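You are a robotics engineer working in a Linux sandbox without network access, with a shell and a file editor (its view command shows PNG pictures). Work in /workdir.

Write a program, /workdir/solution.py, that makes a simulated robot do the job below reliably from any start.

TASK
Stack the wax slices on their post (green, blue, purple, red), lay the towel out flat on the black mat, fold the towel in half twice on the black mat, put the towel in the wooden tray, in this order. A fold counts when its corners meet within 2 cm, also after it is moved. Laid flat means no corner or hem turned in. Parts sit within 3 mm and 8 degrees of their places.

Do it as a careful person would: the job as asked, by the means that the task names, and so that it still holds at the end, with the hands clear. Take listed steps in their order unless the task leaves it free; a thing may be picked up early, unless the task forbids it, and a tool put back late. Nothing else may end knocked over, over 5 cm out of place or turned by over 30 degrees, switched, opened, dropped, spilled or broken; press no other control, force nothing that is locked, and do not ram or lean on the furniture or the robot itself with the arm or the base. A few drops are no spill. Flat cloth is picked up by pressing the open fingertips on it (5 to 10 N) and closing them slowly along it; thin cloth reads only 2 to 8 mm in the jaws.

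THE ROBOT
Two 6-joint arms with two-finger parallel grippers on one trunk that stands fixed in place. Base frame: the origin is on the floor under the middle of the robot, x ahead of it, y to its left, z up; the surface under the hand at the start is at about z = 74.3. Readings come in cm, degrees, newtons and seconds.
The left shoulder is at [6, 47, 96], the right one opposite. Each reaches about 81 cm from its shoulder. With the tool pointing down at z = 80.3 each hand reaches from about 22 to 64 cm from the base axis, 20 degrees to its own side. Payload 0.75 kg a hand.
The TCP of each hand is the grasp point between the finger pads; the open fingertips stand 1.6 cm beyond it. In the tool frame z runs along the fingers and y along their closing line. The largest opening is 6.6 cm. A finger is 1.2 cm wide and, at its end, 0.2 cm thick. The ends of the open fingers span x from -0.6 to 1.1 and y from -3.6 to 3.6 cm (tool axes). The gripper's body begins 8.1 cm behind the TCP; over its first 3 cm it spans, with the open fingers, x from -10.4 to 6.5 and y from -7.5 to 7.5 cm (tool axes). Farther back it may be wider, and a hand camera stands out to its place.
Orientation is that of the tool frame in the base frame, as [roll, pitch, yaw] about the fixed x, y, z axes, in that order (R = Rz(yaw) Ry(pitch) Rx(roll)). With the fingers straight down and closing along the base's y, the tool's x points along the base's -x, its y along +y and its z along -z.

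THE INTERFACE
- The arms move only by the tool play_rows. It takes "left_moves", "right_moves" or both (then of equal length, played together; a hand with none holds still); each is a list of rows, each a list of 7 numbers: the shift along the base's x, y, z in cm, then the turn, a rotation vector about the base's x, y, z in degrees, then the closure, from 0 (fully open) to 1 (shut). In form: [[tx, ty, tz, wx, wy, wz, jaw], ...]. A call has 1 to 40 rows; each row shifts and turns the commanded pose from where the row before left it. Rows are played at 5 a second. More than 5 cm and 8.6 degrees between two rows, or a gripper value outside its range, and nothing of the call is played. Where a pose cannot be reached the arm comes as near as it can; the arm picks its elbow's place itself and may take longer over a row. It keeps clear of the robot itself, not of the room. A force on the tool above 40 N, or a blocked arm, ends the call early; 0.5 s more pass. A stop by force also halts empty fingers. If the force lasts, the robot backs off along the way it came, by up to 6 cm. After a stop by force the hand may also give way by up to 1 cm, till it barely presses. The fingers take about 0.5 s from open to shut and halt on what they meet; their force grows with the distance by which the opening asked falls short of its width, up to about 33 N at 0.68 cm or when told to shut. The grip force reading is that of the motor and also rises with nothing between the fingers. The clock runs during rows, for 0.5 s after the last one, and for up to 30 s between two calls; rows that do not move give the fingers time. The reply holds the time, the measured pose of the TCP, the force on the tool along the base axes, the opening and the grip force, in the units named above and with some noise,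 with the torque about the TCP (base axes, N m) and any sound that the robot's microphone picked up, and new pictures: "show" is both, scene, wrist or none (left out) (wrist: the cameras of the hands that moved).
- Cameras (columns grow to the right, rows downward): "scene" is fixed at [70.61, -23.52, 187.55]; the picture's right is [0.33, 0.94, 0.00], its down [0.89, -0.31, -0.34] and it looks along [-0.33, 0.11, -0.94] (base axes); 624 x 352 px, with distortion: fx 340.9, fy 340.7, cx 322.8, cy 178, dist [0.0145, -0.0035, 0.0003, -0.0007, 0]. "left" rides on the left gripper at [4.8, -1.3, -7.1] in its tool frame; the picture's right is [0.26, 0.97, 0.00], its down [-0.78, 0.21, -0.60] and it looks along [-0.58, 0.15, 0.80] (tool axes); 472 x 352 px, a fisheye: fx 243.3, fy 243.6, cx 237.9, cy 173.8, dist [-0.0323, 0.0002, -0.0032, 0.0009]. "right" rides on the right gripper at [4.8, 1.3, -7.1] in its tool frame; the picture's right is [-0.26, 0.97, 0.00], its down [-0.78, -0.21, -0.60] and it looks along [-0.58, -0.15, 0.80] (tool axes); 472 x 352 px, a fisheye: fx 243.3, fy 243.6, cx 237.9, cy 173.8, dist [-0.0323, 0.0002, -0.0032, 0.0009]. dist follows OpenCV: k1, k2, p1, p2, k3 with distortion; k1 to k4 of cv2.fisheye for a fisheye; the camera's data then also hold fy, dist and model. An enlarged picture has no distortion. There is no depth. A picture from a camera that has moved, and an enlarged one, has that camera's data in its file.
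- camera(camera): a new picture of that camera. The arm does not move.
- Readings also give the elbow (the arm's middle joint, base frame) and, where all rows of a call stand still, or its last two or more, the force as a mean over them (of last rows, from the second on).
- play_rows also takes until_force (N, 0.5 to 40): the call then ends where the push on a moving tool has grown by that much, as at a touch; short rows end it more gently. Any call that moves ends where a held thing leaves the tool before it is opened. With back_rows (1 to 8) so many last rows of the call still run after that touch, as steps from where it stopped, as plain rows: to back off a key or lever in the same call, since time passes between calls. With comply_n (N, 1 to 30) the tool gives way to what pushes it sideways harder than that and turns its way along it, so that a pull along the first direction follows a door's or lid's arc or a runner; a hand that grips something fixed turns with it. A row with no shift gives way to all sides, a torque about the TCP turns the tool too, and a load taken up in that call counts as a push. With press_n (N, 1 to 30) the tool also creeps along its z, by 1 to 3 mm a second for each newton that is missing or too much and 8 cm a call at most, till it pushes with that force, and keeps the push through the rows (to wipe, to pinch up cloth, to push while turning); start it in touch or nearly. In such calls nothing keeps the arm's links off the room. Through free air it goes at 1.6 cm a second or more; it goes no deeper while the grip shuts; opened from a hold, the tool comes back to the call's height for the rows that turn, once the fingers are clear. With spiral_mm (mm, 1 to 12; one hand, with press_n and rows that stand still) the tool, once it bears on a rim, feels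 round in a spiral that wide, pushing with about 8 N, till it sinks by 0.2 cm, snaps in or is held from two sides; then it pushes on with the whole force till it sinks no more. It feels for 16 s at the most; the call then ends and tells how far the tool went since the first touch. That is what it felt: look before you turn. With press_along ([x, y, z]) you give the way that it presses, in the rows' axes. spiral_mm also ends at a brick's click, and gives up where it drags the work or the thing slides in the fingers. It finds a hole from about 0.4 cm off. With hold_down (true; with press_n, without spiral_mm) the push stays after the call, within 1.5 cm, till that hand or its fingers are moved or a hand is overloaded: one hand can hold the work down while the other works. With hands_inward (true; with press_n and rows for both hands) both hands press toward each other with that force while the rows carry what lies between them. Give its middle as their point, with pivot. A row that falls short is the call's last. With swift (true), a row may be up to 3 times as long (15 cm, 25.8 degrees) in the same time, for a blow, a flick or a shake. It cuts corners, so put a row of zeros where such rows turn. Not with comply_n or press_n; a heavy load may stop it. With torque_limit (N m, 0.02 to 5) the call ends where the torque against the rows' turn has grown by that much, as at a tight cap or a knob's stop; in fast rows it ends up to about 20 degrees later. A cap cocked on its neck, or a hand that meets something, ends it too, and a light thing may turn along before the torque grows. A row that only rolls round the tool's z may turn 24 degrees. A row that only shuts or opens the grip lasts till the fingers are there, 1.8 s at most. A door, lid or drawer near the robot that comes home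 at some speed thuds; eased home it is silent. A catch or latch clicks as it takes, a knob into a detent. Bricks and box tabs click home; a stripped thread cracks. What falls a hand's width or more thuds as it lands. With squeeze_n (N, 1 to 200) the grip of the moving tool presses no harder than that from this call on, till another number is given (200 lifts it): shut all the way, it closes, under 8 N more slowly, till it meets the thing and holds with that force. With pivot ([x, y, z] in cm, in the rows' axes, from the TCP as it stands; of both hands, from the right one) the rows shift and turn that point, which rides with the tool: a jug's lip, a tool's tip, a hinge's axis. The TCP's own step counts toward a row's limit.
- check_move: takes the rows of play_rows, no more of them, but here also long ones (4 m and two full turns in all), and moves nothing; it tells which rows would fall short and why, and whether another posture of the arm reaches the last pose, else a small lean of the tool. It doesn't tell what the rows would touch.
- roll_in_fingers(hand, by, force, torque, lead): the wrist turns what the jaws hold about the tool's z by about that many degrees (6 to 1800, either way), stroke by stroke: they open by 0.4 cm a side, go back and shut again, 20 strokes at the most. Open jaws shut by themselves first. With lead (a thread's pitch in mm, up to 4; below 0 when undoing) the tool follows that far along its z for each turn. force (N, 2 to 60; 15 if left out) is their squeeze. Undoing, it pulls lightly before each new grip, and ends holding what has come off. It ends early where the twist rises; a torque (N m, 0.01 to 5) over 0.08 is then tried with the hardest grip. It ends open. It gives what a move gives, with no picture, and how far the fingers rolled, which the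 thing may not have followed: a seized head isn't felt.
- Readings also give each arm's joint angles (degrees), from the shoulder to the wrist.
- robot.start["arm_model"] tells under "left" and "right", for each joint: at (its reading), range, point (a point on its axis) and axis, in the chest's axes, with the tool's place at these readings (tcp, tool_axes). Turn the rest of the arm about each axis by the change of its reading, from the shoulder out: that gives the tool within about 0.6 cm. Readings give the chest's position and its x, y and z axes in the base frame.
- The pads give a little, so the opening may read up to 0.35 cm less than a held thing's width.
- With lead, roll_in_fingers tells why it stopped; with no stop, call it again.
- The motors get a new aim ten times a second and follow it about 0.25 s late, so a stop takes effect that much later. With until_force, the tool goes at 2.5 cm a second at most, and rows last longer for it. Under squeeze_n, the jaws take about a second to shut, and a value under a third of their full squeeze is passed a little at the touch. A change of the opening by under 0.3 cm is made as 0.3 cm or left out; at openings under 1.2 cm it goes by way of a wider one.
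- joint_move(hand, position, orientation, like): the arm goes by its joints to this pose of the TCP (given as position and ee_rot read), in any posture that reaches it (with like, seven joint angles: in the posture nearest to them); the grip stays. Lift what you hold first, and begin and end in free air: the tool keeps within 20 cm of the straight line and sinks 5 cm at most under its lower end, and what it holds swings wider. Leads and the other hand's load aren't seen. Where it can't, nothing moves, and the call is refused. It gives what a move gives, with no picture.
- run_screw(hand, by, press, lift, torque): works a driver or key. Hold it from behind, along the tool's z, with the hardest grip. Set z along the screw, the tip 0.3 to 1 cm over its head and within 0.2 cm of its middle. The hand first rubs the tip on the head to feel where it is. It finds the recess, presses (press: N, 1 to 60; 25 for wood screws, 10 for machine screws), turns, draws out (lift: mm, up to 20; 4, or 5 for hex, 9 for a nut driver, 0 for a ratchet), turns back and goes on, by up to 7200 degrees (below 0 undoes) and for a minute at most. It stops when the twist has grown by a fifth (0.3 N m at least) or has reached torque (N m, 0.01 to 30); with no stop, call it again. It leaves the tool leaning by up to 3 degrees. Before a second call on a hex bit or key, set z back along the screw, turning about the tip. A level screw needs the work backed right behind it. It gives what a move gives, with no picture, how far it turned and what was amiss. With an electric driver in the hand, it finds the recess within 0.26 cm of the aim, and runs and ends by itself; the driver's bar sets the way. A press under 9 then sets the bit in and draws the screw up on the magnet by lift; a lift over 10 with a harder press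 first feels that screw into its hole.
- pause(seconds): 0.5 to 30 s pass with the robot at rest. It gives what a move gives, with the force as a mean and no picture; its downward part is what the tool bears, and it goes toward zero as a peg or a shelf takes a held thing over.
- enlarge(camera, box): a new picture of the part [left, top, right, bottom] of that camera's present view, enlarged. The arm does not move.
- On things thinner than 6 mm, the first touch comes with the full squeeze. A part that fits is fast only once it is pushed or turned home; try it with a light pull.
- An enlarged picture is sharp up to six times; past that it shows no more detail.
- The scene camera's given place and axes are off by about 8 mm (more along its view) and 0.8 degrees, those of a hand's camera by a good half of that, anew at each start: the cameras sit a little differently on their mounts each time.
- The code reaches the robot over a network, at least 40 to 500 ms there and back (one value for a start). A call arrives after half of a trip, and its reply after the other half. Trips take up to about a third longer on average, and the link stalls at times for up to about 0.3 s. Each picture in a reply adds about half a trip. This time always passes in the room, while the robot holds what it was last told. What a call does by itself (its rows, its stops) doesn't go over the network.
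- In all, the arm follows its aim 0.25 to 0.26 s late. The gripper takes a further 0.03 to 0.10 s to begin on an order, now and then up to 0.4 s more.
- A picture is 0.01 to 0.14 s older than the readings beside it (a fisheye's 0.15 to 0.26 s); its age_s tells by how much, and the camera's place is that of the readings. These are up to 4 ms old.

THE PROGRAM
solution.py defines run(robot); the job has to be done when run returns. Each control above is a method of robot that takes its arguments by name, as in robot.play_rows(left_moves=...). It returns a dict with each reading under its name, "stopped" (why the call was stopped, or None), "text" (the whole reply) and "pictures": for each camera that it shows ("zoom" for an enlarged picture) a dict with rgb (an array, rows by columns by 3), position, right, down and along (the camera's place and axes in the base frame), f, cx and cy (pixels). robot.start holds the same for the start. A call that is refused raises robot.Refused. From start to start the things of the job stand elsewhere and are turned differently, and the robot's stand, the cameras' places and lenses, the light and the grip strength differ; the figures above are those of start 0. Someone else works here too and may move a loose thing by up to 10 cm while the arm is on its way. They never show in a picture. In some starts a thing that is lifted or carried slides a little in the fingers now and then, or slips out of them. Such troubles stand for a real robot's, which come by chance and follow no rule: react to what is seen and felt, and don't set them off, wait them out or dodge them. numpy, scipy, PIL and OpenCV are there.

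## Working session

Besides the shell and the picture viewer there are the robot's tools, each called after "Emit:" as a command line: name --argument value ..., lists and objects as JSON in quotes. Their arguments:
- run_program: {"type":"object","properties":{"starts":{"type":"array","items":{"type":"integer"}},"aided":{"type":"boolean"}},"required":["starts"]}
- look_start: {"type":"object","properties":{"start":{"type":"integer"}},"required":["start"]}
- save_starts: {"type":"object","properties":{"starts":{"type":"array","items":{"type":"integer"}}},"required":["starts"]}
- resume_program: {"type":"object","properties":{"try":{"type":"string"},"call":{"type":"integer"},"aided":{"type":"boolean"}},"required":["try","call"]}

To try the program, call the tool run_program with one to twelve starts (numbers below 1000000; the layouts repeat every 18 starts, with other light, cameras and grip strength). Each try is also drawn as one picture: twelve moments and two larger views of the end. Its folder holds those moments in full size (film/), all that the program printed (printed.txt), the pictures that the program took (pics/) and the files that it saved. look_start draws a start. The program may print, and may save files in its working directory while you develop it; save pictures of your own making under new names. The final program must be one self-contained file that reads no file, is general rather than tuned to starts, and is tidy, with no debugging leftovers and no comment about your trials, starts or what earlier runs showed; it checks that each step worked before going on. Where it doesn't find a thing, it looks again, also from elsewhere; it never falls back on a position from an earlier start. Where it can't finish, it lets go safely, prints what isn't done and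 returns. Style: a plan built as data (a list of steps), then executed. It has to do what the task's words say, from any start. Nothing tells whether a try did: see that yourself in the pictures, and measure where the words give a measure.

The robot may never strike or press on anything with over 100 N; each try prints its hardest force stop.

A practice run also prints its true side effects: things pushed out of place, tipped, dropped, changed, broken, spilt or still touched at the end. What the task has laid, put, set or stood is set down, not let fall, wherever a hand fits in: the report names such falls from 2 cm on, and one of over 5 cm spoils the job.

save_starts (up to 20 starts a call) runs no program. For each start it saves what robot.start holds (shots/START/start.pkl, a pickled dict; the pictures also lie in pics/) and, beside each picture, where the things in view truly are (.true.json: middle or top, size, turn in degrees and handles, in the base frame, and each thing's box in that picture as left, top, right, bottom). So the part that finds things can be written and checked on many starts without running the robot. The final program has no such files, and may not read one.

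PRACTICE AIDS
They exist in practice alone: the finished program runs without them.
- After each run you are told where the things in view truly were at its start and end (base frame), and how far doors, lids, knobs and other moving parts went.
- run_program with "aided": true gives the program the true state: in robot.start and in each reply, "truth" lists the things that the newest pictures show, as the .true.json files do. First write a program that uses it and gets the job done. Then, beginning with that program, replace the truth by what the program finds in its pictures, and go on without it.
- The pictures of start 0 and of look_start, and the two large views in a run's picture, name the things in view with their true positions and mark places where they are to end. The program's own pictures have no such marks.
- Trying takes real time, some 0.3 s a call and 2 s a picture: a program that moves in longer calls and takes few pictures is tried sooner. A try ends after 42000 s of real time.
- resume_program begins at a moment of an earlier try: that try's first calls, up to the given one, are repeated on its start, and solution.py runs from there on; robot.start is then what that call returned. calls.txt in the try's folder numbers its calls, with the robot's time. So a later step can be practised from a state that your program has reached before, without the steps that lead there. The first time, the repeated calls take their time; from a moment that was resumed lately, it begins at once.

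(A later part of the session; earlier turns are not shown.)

```bash
cd /workdir; cat src/f_towel.py | head -420
```

```text
# ---------------------------------------------------------------- handling cloth

# how far inside the border the inner finger lands, opening, tilt toward the cloth, push (N),
# and how far the hand slides inward for each centimetre that a finger closes
Style = namedtuple("Style", "bite opening tilt press slide")
ONE_LAYER = (Style(2.9, 4.0, 5, 8, 0.9), Style(3.6, 5.2, 10, 10, 0.9), Style(4.8, 6.4, 5, 8, 0.5))
TWO_LAYERS = (Style(2.8, 4.0, 12, 8, 1.0), Style(3.0, 4.6, 12, 10, 1.0))
FOUR_LAYERS = (Style(4.0, 6.2, 30, 4, 1.0), Style(4.6, 6.6, 24, 7, 1.0))
THINNEST_PINCH, THICKEST_PINCH = 0.06, 1.35


def holds_cloth(arm):
    return arm.command.opening == 0 and arm.reading.opening > THINNEST_PINCH


def look_at_mat(rig):
    """The outline of the towel on and round the mat, or None."""
    low, high = rig.mat.middle - 29, rig.mat.middle + 29
    view = rig.look(at=[at_height(corner, MAT_TOP) for corner in Rectangle(rig.mat.middle, (48, 52), 0).corners])
    return towel_in(view, low, high, CLOTH_TOP)


class Pinch:
    """A pinch of the cloth at a spot of its border; pose is None where the arm cannot make it."""

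    def __init__(self, rig, arm, spot, inward, facing, styles=ONE_LAYER, at_corner=True):
        self.rig, self.arm, self.spot, self.inward, self.facing = rig, arm, spot, inward, facing
        self.styles, self.at_corner = styles, at_corner
        self.plan(styles[0])

    def plan(self, style):
        """Chooses the pose, best one that closes straight inward and faces as wished."""
        self.style, self.cost, self.pose = style, math.inf, None
        half = style.opening / 2 * heading(style.tilt)
        widest = 60 if self.at_corner else 10
        for skew, way in itertools.product(sorted(range(-widest, widest + 1, 10), key=abs), (-90, 90)):
            along = heading(bearing(self.inward) + skew)
            cost = (skew / 45) ** 2 + (wrap(bearing(along) + way - self.facing) / 150) ** 2
            if cost >= self.cost:
                continue
            place = at_height(self.spot + style.bite * unit(self.inward + 0.6 * along) - half[0] * along,
                              MAT_TOP + TOUCH + max(half[1], 0.25))
            poses = (Pose(place, tool_axes(bearing(along) + way, lean), style.opening).tipped(along, style.tilt)
                     for lean in sorted(range(-20, 43, 2), key=abs))
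            pose = self.arm.easiest(poses, 2.5)
            room = min(self.rig.clearance(pose.backed(distance)) for distance in (0, 4, 8))
            cost += 2 * (1 + pose.axes[2, 2]) + max(2 - room, 0) * self.at_corner
            cost += max(0.3 - pose.clearance(self.rig.tub_rim), 0)
            if cost < self.cost and self.arm.strain(pose) == 0 and room > 0.5:
                self.cost, self.pose, self.along = cost, pose, along

    def correct(self, view):
        """Moves the pinch to where the hand's camera sees the spot; tells whether it is still there."""
        towel = towel_in(view, self.spot - 8, self.spot + 8, CLOTH_TOP, 0.08, 2.7)
        spot = towel and (towel.corner_like if self.at_corner else towel.edge_like)(self.spot, self.inward, 2.5)
        print("CORRECT", self.arm.name, self.spot, spot)
        if spot is not None:
            self.spot, self.pose = spot, self.pose.but(shift=at_height(spot - self.spot, 0))
        return spot is not None or bool(towel and towel.edge_like(self.spot, self.inward, 2.0) is not None)


def touch_down(rig, poses):
    """Sets the open fingertips down lightly; they pass the tub's rim at a distance."""
    def above(pose):
        away = at_height(min((pose.place - rig.tub_rim)[:, :2], key=length), 0)
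        return pose.backed(5.5).but(shift=np.clip(8 - length(away), 0, 3) * unit(away))

    rig.follow({arm: [above(pose), *[pose.but(shift=1.8 * UP)] * 2] for arm, pose in poses.items()}, step=2.5)
    for arm in poses:
        arm.take_up_lag()
    rig.follow({arm: [pose.but(shift=-0.5 * UP)] for arm, pose in poses.items()}, step=1.2)


def closing(pose, slide):
    """Poses that shut the jaws; the lower finger keeps its height and the hand slides as given."""
    way = pose.opening / 2 * at_height(slide, -abs(pose.axes[2, 1]))
    return [pose, pose] + [pose.but(opening=0, shift=part * way) for part in (0.3, 0.6, 0.85, 1, 1)]


def shut_and_lift(rig, slides, press):
    """Shuts the fingers on the cloth and lifts it a little; what is too thick for cloth is put back."""
    starts = {arm: arm.aim for arm in slides}
    rig.follow({arm: closing(starts[arm], slide) for arm, slide in slides.items()},
               press_n=press, press_along=[0, 0, -1], squeeze_n=30)
    rig.follow({arm: [arm.aim.but(shift=4.5 * UP)] for arm in slides}, step=1.5, squeeze_n=200)
    for arm, start in starts.items():
        if arm.reading.opening > THICKEST_PINCH:
            rig.go(arm, arm.aim.but(shift=-4.5 * UP), start, start, *lifted(start), step=1.5)
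        arm.take_up_lag()


def pick(rig, *pinches):
    """Makes the pinches, in their next style where one misses; tells whether all hold."""
    for attempt, style in enumerate(pinches[0].styles):
        for pinch in pinches:
            pinch.plan(style)
        if not (all(pinch.pose for pinch in pinches) and hover(rig, {pinch.arm: pinch.pose for pinch in pinches})
                and all(pinch.correct(rig.look(pinch.arm)) for pinch in pinches)):
            return False
        touch_down(rig, {pinch.arm: pinch.pose for pinch in pinches})
        if any(pinch.arm.pose.place[2] > pinch.pose.place[2] + 1.3 for pinch in pinches):
            rig.follow({pinch.arm: [pinch.pose.backed(8)] for pinch in pinches})
            return False
        for pinch in pinches:
            pinch.hold = pinch.arm.pose.place[:2] + style.opening / 2 * heading(style.tilt)[0] * pinch.along
        slide = style.slide * heading(style.tilt)[0]
        shut_and_lift(rig, {pinch.arm: slide * pinch.along for pinch in pinches}, style.press)
        for pinch in pinches:
            print("HOLD", attempt, pinch.arm.name, pinch.hold - pinch.spot, pinch.along, pinch.arm.reading.opening)
        pinches = [pinch for pinch in pinches if not holds_cloth(pinch.arm)]
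        if not pinches:
            return True
    return False


def release_pose(rig, arm, place, facing, inward, best_tilt=28, best_lean=0):
    """The pose at a place in which held cloth best leans outward, so that its border falls that way."""
    def drawback(angles):
        swing, lean, tilt = angles
        return (swing / 25) ** 2 + ((best_lean - lean) / 25) ** 2 + ((best_tilt - tilt) / 20) ** 2

    choices = itertools.product((-24, -12, 0, 12, 24), range(-40, 41, 8), range(best_tilt, -36, -7))
    poses = (Pose(place, tool_axes(facing + swing, lean), 0).tipped(inward, tilt)
             for swing, lean, tilt in sorted(choices, key=drawback))
    return rig.easiest(arm, poses, rig.tub_rim)


def lower(rig, poses):
    """Lowers held cloth onto the poses."""
    for height in (0.9, 0):
        for arm in poses:
            arm.take_up_lag()
        rig.follow({arm: [pose.but(shift=height * UP)] * 2 for arm, pose in poses.items()}, step=1.3)


def lifted(pose):
    return [pose, pose.but(shift=4 * UP), pose.but(shift=9 * UP)]


def set_down(rig, poses, widest=FULL_OPENING):
    """Sets held cloth down and lets go; the lower finger keeps its height as it opens."""
    lower(rig, poses)
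    paths = {arm: [pose.but(opening=opening, shift=(0.5 + opening / 2 * abs(pose.axes[2, 1])) * UP)
                   for opening in np.linspace(1.8, widest, 4)] for arm, pose in poses.items()}
    rig.follow({arm: [*path, path[-1]] for arm, path in paths.items()})
    rig.follow({arm: lifted(arm.aim) for arm in poses}, step=1.5)


def smooth_down(rig, arm, pose, outward):
    """Sets held cloth down; the inner finger stays while the outer one strokes its border flat."""
    lower(rig, {arm: pose})
    stroke = np.sign(pose.axes[:2, 1] @ outward) * pose.axes[:, 1]
    rig.go(arm, *[pose.but(opening=opening, shift=min(opening + 0.6, 5.6) / 2 * stroke + 0.3 * UP)
                  for opening in (0, *np.linspace(1.3, 5.6, 8), 5.6)])
    rig.go(arm, *lifted(arm.aim), step=1.5)


def let_go(rig):
    """Lowers what the hands hold to the table and opens them."""
    for arm in rig.arms:
        if holds_cloth(arm):
            rig.go(arm, arm.reaching(at_height(arm.pose.place, CLOTH_TOP + 3), 0, arm.pose.facing, most=45), step=3)
    rig.follow({arm: [arm.aim.but(opening=FULL_OPENING)] * 2 for arm in rig.arms})
    park(rig)


# ---------------------------------------------------------------- laying the towel flat

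TENSION = 1.8       # how much farther apart than just taut the soft arms are sent


def near_edge(rig):
    return rig.mat.middle[0] - MAT_SIZE[0] / 2


def middle_line(rig):
    """The y, as nearly between the arms as can be, on which the towel's length fits on the mat."""
    return np.clip(-10, rig.mat.middle[1] - 2.2, rig.mat.middle[1] + 1)


def look_for_heap(rig):
    """The outline of the towel anywhere on the table: from above, else from the hands."""
    park(rig)
    views = (rig.look(arm) for arm in (None, *rig.arms))
    heap = next(filter(None, (towel_in(view, (10, -70), (100, 90), HEAP_TOP, 0.4)
                              for view in itertools.chain(views, side_views(rig)))), None)
    if heap is None:
        raise Failure("the towel is not to be seen")
    return heap


def pick_from_heap(rig, attempt):
    """Pinches the towel's top layer with one hand, near its border."""
    heap = look_for_heap(rig)
    arm = rig.left if heap.box.middle[1] > 0 else rig.right
    rig.go(arm, *[arm.viewing(at_height(heap.box.middle, HEAP_TOP), 36)] * 4, step=4.5)
    heap = towel_in(rig.look(arm), heap.box.middle - 28, heap.box.middle + 28, HEAP_TOP, 0.2)
    if heap is None:
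        return
    inner = Rectangle(heap.box.middle, np.maximum(heap.box.size - 6.5 - 1.5 * (attempt % 4), 0.5), heap.box.yaw)
    wish = min(inner.corners, key=lambda corner: length(corner - arm.shoulder[:2]))
    spots = sorted((wish + step for step in itertools.product(range(-16, 17), repeat=2)),
                   key=lambda spot: length(spot - wish) + 10 * max(1.5 - heap.depth(spot), 0))
    height = TRAY_FLOOR + 1.4 if rig.tray.outside(wish) < 0 else CLOTH_TOP
    pose = rig.easiest(arm, (arm.reaching(at_height(spot, height), 3.8, bearing(inner.middle - wish), most=30)
                             for spot in spots[:150]))
    if hover(rig, {arm: pose}):
        touch_down(rig, {arm: pose})
        shut_and_lift(rig, {arm: np.zeros(2)}, 7)


def trail(rig, arm):
    """Lets the towel hang from one hand and draws it over the mat; returns the way it was drawn, or None."""
    here, near = arm.pose.place, near_edge(rig)
    start = np.array([near + 7, min(-arm.side * 17 + 0.3 * rig.mat.middle[1], rig.post[1] - 13), MAT_TOP + 45])
    end = np.array([near + 21, arm.side * 17 + 0.6 * rig.mat.middle[1], MAT_TOP + 15])
    way = [arm.reaching(at_height(here, max(here[2], 98)), 0, lean=20), arm.reaching(at_height(here, 126), 0, lean=50),
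           arm.reaching([min(here[0], near + 26), rig.mat.middle[1] / 2, 125], 0, lean=50),
           *[arm.reaching(start, 0, lean=40)] * 3, arm.reaching(end, 0, lean=20)]
    return None if rig.go(arm, *way, step=3.8) else unit((end - start)[:2])


def pick_tail(rig, holder, arm):
    """Pinches the end of the towel that trails behind the holding hand; tells whether both hands hold."""
    park(rig, [arm])
    drawn = trail(rig, holder)
    towel = drawn is not None and look_at_mat(rig)
    if not towel or not towel.corners:
        return False
    pinches = {corner: Pinch(rig, arm, corner.place, corner.inward, -arm.side * 20) for corner in towel.corners}
    tail = min(pinches, key=lambda corner: pinches[corner].cost + corner.place @ drawn - 5 * corner.neatness)
    return pick(rig, pinches[tail]) and holds_cloth(holder)


def pair_merit(a, b):
    """How likely two tips are the ends of one of the towel's edges, best of a long one."""
    span, way = length(b.place - a.place), unit(b.place - a.place)
    merit = 1.2 * math.exp(-((span - TOWEL_LENGTH + 1) / 6) ** 2) + span / 100
    for corner, toward in ((a, way), (b, -way)):
        off = min(abs(wrap(bearing(edge) - bearing(toward))) for edge in corner.edges)
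        merit += corner.neatness * (0.6 + math.exp(-(off / 22) ** 2)) + (150 - corner.angle) / 300
    return merit


def choose_pair(rig, towel, with_worst):
    """Pinches for both hands at the two most promising tips of the towel, or None; one may have to be its worst."""
    best, choice = -math.inf, None
    worst = min(towel.corners, key=lambda corner: corner.neatness, default=None)
    for a, b in itertools.permutations(towel.corners, 2):
        across = a.place - b.place
        if (length(across) > 20 and abs(wrap(bearing(across) - 90)) < 100 and pair_merit(a, b) > best
                and (worst in (a, b) or not with_worst)):
            pinches = [Pinch(rig, arm, corner.place, corner.inward, bearing(across) - 90 - arm.side * 80)
                       for arm, corner in zip(rig.arms, (a, b))]
            merit = pair_merit(a, b) - 0.12 * sum(pinch.cost for pinch in pinches)
            if merit > best:
                best, choice = merit, pinches
    return choice


def abreast(rig, waypoints):
    """Paths of both hands through (x, height over the mat, distance between the hands, turn toward each other)."""
    return {arm: [arm.reaching([x, middle_line(rig) + arm.side * span / 2, MAT_TOP + height], 0, -arm.side * facing,
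                               lean=min(height, 20)) for x, height, span, facing in waypoints] for arm in rig.arms}


def hand_span(rig):
    return length(rig.left.pose.place - rig.right.pose.place)


def stretch(rig):
    """Holds the towel up between both hands and draws it taut; tells whether they hold it well apart."""
    near, span = near_edge(rig), max(hand_span(rig) - 1, 20)
    x = np.clip((rig.left.pose.place[0] + rig.right.pose.place[0]) / 2, near + 6, near + 18)
    paths = abreast(rig, [(x, 30, span - 4, 80), *[(near + 5, 35, span - slack, 80) for slack in (4, 3, 2, 1, 0)]])
    if rig.follow({arm: [arm.aim.but(shift=5 * UP), *path] for arm, path in paths.items()}):
        return False
    for _ in range(2):
        rig.follow(abreast(rig, [(near + 5, 35, 43, 80)]), step=0.5, until_force=6)
        print("PULL", span, hand_span(rig))
        if not TOWEL_WIDTH - 1 < hand_span(rig) < TOWEL_LENGTH - 4.5:
            break
    print("TAUT", hand_span(rig))
    return all(map(holds_cloth, rig.arms)) and hand_span(rig) > TOWEL_WIDTH + 0.5


def lay(rig):
    """Drags the towel that hangs between the hands over the table's edge onto the mat."""
    near, span = near_edge(rig), min(hand_span(rig) + TENSION, 37)
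    end = near + TOWEL_WIDTH + np.interp(near, (31, 37), (1.2, 0.3))
    if not rig.follow(abreast(rig, [(near - 6, 31, span, 80), (near - 6, 28, span, 80), (near + 7, 19, span, 75),
                                    (end - 7, 7, span, 55), (end - 1.5, 3, span, 45)]), step=3):
        set_down(rig, {arm: release_pose(rig, arm, pose.place, pose.facing, heading(-arm.side * 135))
                       for arm, (pose,) in abreast(rig, [(end, 1.1, span, 45)]).items()})


def lies_flat(rig):
    """Whether the whole towel is seen, with four square corners, all on the mat."""
    park(rig)
    towel = rig.towel = look_at_mat(rig)
    if towel:
        print("FLAT?", towel.box.size, round(towel.box.yaw), round(towel.area), [(*c.place.round(1).tolist(), c.square) for c in towel.corners])
    return bool(towel and sum(corner.square for corner in towel.corners) == 4 and abs(towel.box.yaw) > 75
                and towel.area > 0.95 * TOWEL_LENGTH * TOWEL_WIDTH and rig.mat.outside(towel.points).max() < 0)


def lay_flat(rig):
    """Takes the towel up by ever better tips and lays it down again till it lies flat."""
    better, pairs_left, heap_picks = rig.left, 0, itertools.count()
    for moves in range(24):
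        holding = [arm for arm in rig.arms if holds_cloth(arm)]
        if len(holding) == 2:
            if stretch(rig):
                lay(rig)
            elif all(map(holds_cloth, rig.arms)):
                other = rig.other(better)
                rig.go(other, *[other.aim.but(opening=FULL_OPENING)] * 3)
        elif holding:
            better, pairs_left = rig.other(holding[0]), 6
            if not pick_tail(rig, holding[0], better):
                let_go(rig)
        elif lies_flat(rig) and moves:
            return True
        else:
            spread = rig.towel and rig.towel.area > 400 and rig.mat.outside(rig.towel.box.middle) < 0
            snagged = spread and pairs_left == 3 and rig.towel.area > 0.85 * TOWEL_LENGTH * TOWEL_WIDTH
            pair = spread and pairs_left and choose_pair(rig, rig.towel, with_worst=snagged)
            pairs_left = pairs_left - 1 if pair and pick(rig, *pair) else 0
            if not pair:
                pick_from_heap(rig, next(heap_picks))
    return False


# ---------------------------------------------------------------- folding

# Where the hands let go, from where the corners would meet at once: the cloth draws back a little,
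# and the inner layer of the second fold comes out longer than the outer one.
FIRST_FOLD_LEADS = np.array([[-0.65, 0.85], [-0.4, 0.8]])
SECOND_FOLD_LEAD = np.array([-0.2, 0.15])

# Part of the way, added height and part of the hands' turn: the hands come down early and turn late,
# so that the upper layer stays drawn and cannot buckle ahead of them.
FIRST_FOLD_ARC = ((0.2, 4, 0.1), (0.45, 7.5, 0.3), (0.68, 3, 0.55), (0.8, 1, 0.85), (0.9, 0.5, 1), (0.9, 0.5, 1))


def own_corners(towel):
    """The tips at the corners of a rectangular outline along y: far right, far left, near left, near right."""
    box = Rectangle(towel.box.middle, towel.box.size, 90 + wrap(towel.box.yaw - 90, 180))
    return [min(towel.corners, key=lambda tip: length(tip.place - corner)) for corner in box.corners]


def mirrored(offset, inward, onto):
    """What becomes of an offset from a corner when the corner is turned over onto another."""
    return length(offset) * heading(bearing(onto) + bearing(inward) - bearing(offset))


def with_room(rig, arm, pose):
    """The pose with the hand's body swung over the mat as far as it takes to pass the things beside it."""
    return rig.easiest(arm, (pose.tipped([0, arm.side], angle) for angle in range(0, 31, 5)), rig.tub_rim, margin=2)


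def first_fold(rig):
    """Lays the far corners on the near ones; the hands keep their lean, so that the pinched cloth stays level."""
    far_right, far_left, near_left, near_right = own_corners(rig.towel)
    targets = {Pinch(rig, arm, a.place, a.inward, -arm.side * 45): b
               for arm, a, b in ((rig.left, far_left, near_left), (rig.right, far_right, near_right))}
    if not all(pinch.pose for pinch in targets) or not pick(rig, *targets):
        return False

    def goals(places):
        poses = {}
        for place, lead, (pinch, target) in zip(places, FIRST_FOLD_LEADS, targets.items()):
            place = place + lead + 0.9 * mirrored(pinch.hold - pinch.spot, pinch.inward, target.inward)
            inward = mirrored(pinch.along, pinch.inward, target.inward)
            facing = bearing(inward) + bearing(pinch.along) - pinch.pose.facing
            poses[pinch.arm] = release_pose(rig, pinch.arm, at_height(place, MAT_TOP + 1.6), facing, inward,
                                            best_lean=max(pinch.pose.lean - 5, 0))
            print("LEANS", pinch.arm.name, np.array([pinch.pose.lean, poses[pinch.arm].lean, wrap(poses[pinch.arm].facing - facing), abs(math.degrees(math.asin(poses[pinch.arm].axes[2, 1])))]))
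        return poses

    places = [target.place + [0.6, 0] for target in targets.values()]
    legs = {arm: Leg(arm, arm.aim, goal) for arm, goal in goals(places).items()}
    rig.follow({arm: [with_room(rig, arm, leg.at(turned).but(place=leg.at(part).place + height * UP))
                      for part, height, turned in FIRST_FOLD_ARC] for arm, leg in legs.items()}, step=2)
    for i, (pinch, target) in enumerate(targets.items()):
        below = towel_in(rig.look(pinch.arm), target.place - 8, target.place + 8, CLOTH_TOP, 0.08, 2.2)
        seen = below and below.corner_like(target.place, target.inward, 2.0)
        print("TARGET", target.place, seen)
        if seen is not None:
            places[i] = seen
    set_down(rig, goals(places))
    rig.covered = {arm: [place] for arm, place in zip(rig.arms, places)}
    return True


def end_of_strip(outline, corner, inward):
    """The middle of the end of the folded strip that has the given near corner."""
    guess = corner + TOWEL_WIDTH / 4 * heading(wrap(bearing(inward) + 90, 180))
    middle = outline.edge_like(guess, inward, 3.0)
    return guess if middle is None else middle


def second_fold(rig):
    """Takes both layers of the strip's right end by their middle and lays them on its left end.

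    Where that end is out of reach, the strip is first dragged nearer.
    """
    arm, left, right = rig.right, rig.bunches[rig.left], rig.bunches[rig.right]
    way = unit(left.middle - right.middle)
    pinch = Pinch(rig, arm, end_of_strip(right.outline, right.middle, way), way, 0, TWO_LAYERS, at_corner=False)
    if not pick(rig, pinch):
        return False
    if not 0.365 < arm.reading.opening < 0.56:
        set_down(rig, {arm: release_pose(rig, arm, at_height(pinch.hold, MAT_TOP + 1.3), pinch.pose.facing, way)})
        return False
    depth = (pinch.hold - right.middle) @ way
    goal = end_of_strip(left.outline, left.middle, -way)
    upright = Pose(pinch.pose.place, tool_axes(pinch.pose.facing, 8), 0)
```

```bash
cd /workdir; sed -n 420,530p src/f_towel.py; cat src/g_plan.py
```

```text
    upright = Pose(pinch.pose.place, tool_axes(pinch.pose.facing, 8), 0)
    drag = min(range(30), key=lambda d: arm.strain(upright.but(place=at_height(goal - (2 + d) * way, MAT_TOP + 2.3))))
    print("DRAG", drag)
    if drag:
        rig.go(arm, arm.aim.but(place=at_height(pinch.spot - (drag - 4.5) * way, MAT_TOP + 5.5)), step=2)
        before, left = left, look_at_corners(rig, {rig.left: (left.tip - drag * way, left.inward)}, 2)[rig.left]
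        left.add_covered(before.places + left.tip - before.tip)
        way = unit(left.middle - right.middle + drag * way)
        goal = end_of_strip(left.outline, left.middle, -way)
    rig.go(arm, *[upright.but(place=at_height(goal - back * way, MAT_TOP + height))
                  for back, height in ((27, 9.5), (18, 12), (11, 9), (7, 5.5), (7, 5.5))], step=2)
    below = towel_in(rig.look(arm), goal - 10, goal + 10, CLOTH_TOP, 0.08, 2.2)
    seen = below and below.edge_like(goal, -way, 2.5)
    print("TARGET", goal, seen)
    print("SLANT", left.middle, right.middle, way, np.array([depth]))
    goal = (goal if seen is None else seen) + SECOND_FOLD_LEAD + 0.8 * ((left.middle - goal) @ way - depth) * way
    smooth_down(rig, arm, release_pose(rig, arm, at_height(goal, MAT_TOP + 2.3), pinch.pose.facing, -way, 14), way)
    rig.covered = {rig.left: left.places}
    return True


def corners_meet(rig, spots):
    """Whether the towel's four corners meet in equal bunches at the spots."""
    rig.bunches = look_at_corners(rig, spots, 4 // len(spots))
    for arm, bunch in rig.bunches.items():
        bunch.add_covered(rig.covered.get(arm, ()))
        print(f"The corners at the {arm.name} hand are {bunch.gap:.1f} cm apart ({bunch.unseen} hidden).")
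        print("GAP", arm.name, round(bunch.gap, 2), np.round(rig.covered.get(arm, ()), 2).tolist())
    return all(bunch.meets for bunch in rig.bunches.values())


def near_corner(towel, side):
    """The near corner of an outline's rectangle on the left (1) or right (-1), and the way inward from it."""
    inward = heading(wrap(towel.box.yaw, 90) - 45 * side)
    return min(towel.box.corners, key=lambda corner: corner @ inward), inward


def is_folded(rig, size, sides):
    """Whether the towel lies on the mat as a rectangle of a size whose corners meet on the given sides."""
    park(rig)
    towel = rig.towel = look_at_mat(rig)
    if towel:
        print("FOLDED?", size, towel.box.size, round(towel.box.yaw), round(towel.area), len(towel.corners))
    return bool(towel and len(towel.corners) >= 4 and np.abs(towel.box.size - size).max() < 3.5
                and towel.area > 0.8 * np.prod(towel.box.size) and rig.mat.outside(towel.points).max() < 0.5
                and corners_meet(rig, {arm: near_corner(towel, arm.side) for arm in rig.arms if arm.side in sides}))


is_folded_once = partial(is_folded, size=(TOWEL_LENGTH, TOWEL_WIDTH / 2), sides=(1, -1))
is_folded_twice = partial(is_folded, size=(TOWEL_LENGTH / 2, TOWEL_WIDTH / 2), sides=(1,))


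# ---------------------------------------------------------------- into the tray

def look_for_tray(rig, closely=False):
    """Finds the tray from above, with the hand's camera if that fails or is asked for; returns the last view."""
    arm, area = rig.right, Rectangle(rig.mat.middle + [-3, -38], (44, 32), 0)
    park(rig)
    view = rig.look()
    tray = find_tray(view, area)
    if closely or tray is None:
        area = area if tray is None else Rectangle(tray.middle, (5, 5), 0)
        rig.go(arm, *[arm.viewing(at_height(area.middle, TRAY_RIM), 36)] * 4)
        view = rig.look(arm)
        tray = find_tray(view, area) or tray
    if tray is None:
        raise Failure("the wooden tray is not to be seen")
    print("TRAY", tray.middle, tray.size, tray.yaw)
    rig.tray, rig.obstacles["tray"] = tray, tray.border(TRAY_RIM)
    return view


def put_in_tray(rig):
    """Drags the folded towel by its closed end over the rim, so that its layers keep their places."""
    look_for_tray(rig, closely=True)
    arm, tray = rig.right, rig.tray
    far_right, far_left, near_left, near_right = (corner.place for corner in own_corners(rig.towel))
    closed, loose = (far_right + near_right) / 2, (far_left + near_left) / 2
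    pinch = Pinch(rig, arm, closed, unit(loose - closed), 0, FOUR_LAYERS, at_corner=False)
    if not pick(rig, pinch):
        return False
    way = heading(tray.yaw - 90)
    start = arm.pose.place[:2]
    end = tray.point([np.clip(tray.local(start)[0], -2, 2), 0]) + (tray.size[1] / 2 - 4) * way
    lead = length(end - start)
    guides = np.array([start, start - 0.15 * lead * pinch.along, end - 0.6 * lead * way, end])
    t = np.linspace(0, 1, 12)
    track = np.column_stack([(1 - t) ** 3, 3 * t * (1 - t) ** 2, 3 * t * t * (1 - t), t ** 3]) @ guides
    poses = [Pose(at_height(place, TRAY_RIM + 2.6), tool_axes(bearing(ahead) + 90), 0)
             for place, ahead in zip(track, np.gradient(track, axis=0))]
    rig.go(arm, *poses, step=1.8)
    last = poses[-1].tipped(-way, pinch.style.tilt)
    rig.go(arm, last)
    set_down(rig, {arm: last.but(place=at_height(end, TRAY_FLOOR + 1.6))}, 4.6)
    return True


def is_in_tray(rig):
    view, tray = look_for_tray(rig, closely=True), rig.tray
    towel = rig.towel = towel_in(view, tray.middle - 22, tray.middle + 22, TRAY_FLOOR + 1)
    if towel:
        print("INTRAY?", towel.box.size, round(towel.area), tray.outside(towel.points).max(), tray.local(towel.box.middle))
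    return bool(towel and towel.area > 150 and tray.outside(towel.points).max() < 3
                and corners_meet(rig, {rig.right: near_corner(towel, 1)}))


# ---------------------------------------------------------------- the plan

def survey(rig):
    """Finds the things that the hands have to keep clear of."""
    look_for_tray(rig)
    look_for_post(rig)
    heap = look_for_heap(rig).box
    rig.tub_rim = Rectangle(heap.middle, heap.size + 2.2, heap.yaw).border(TUB_RIM)
    return True


# `do` and `check` tell whether they worked, `release` frees the hands if not. A step that `builds_on`
# the one before is tried again twice at most, while the check of that one holds; else the plan goes back.
Step = namedtuple("Step", "name do check release tries builds_on", defaults=[False])

PLAN = [
    Step("find the black mat", calibrate, lambda rig: rig.mat is not None, let_go, 2),
    Step("find the tray, the post and the towel", survey, lambda rig: rig.post is not None, let_go, 2),
    *[Step(f"stack the {wax.colour} slice", partial(stack, wax=wax), partial(is_stacked, wax=wax), put_slice_aside, 6)
      for wax in SLICES],
    Step("lay the towel out flat", lay_flat, lies_flat, let_go, 22),
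    Step("fold the towel once", first_fold, is_folded_once, let_go, 36, True),
    Step("fold the towel again", second_fold, is_folded_twice, let_go, 30, True),
    Step("put the towel in the tray", put_in_tray, is_in_tray, let_go, 14, True),
]


def attempt(rig, *actions):
    """Whether all the actions work, one after the other."""
    try:
        return all(action(rig) for action in actions)
    except (Failure, rig.robot.Refused, ValueError) as trouble:
        print(trouble)
        return False


def execute(rig, plan):
    """Works through a plan; returns the steps that are left undone."""
    index, misses, tries = 0, 0, [step.tries for step in plan]
    while index < len(plan) and tries[index]:
        step = plan[index]
        tries[index] -= 1
        worked = attempt(rig, step.do, step.check)
        print("Done:" if worked else "Not yet:", step.name)
        if worked:
            index, misses = index + 1, 0
            continue
        attempt(rig, step.release)
        misses += 1
        while plan[index].builds_on and (misses > 2 or not attempt(rig, plan[index - 1].check)):
            index -= 1
    return plan[index:]


def run(robot):
    rig = Rig(robot)
    undone = execute(rig, PLAN)
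    attempt(rig, park)
    print("Not done: " + ", ".join(step.name for step in undone) if undone else "All steps are done.")
```

```bash
cd /workdir; cp solution.py dev/final_023.py; python3 -m py_compile solution.py && echo ok; grep -n "print(" solution.py
```

```text
ok
1579:        print(f"The corners at the {arm.name} hand are {bunch.gap:.1f} cm apart ({bunch.unseen} hidden).")
1685:        print(trouble)
1696:        print("Done:" if worked else "Not yet:", step.name)
1711:    print("Not done: " + ", ".join(step.name for step in undone) if undone else "All steps are done.")
```

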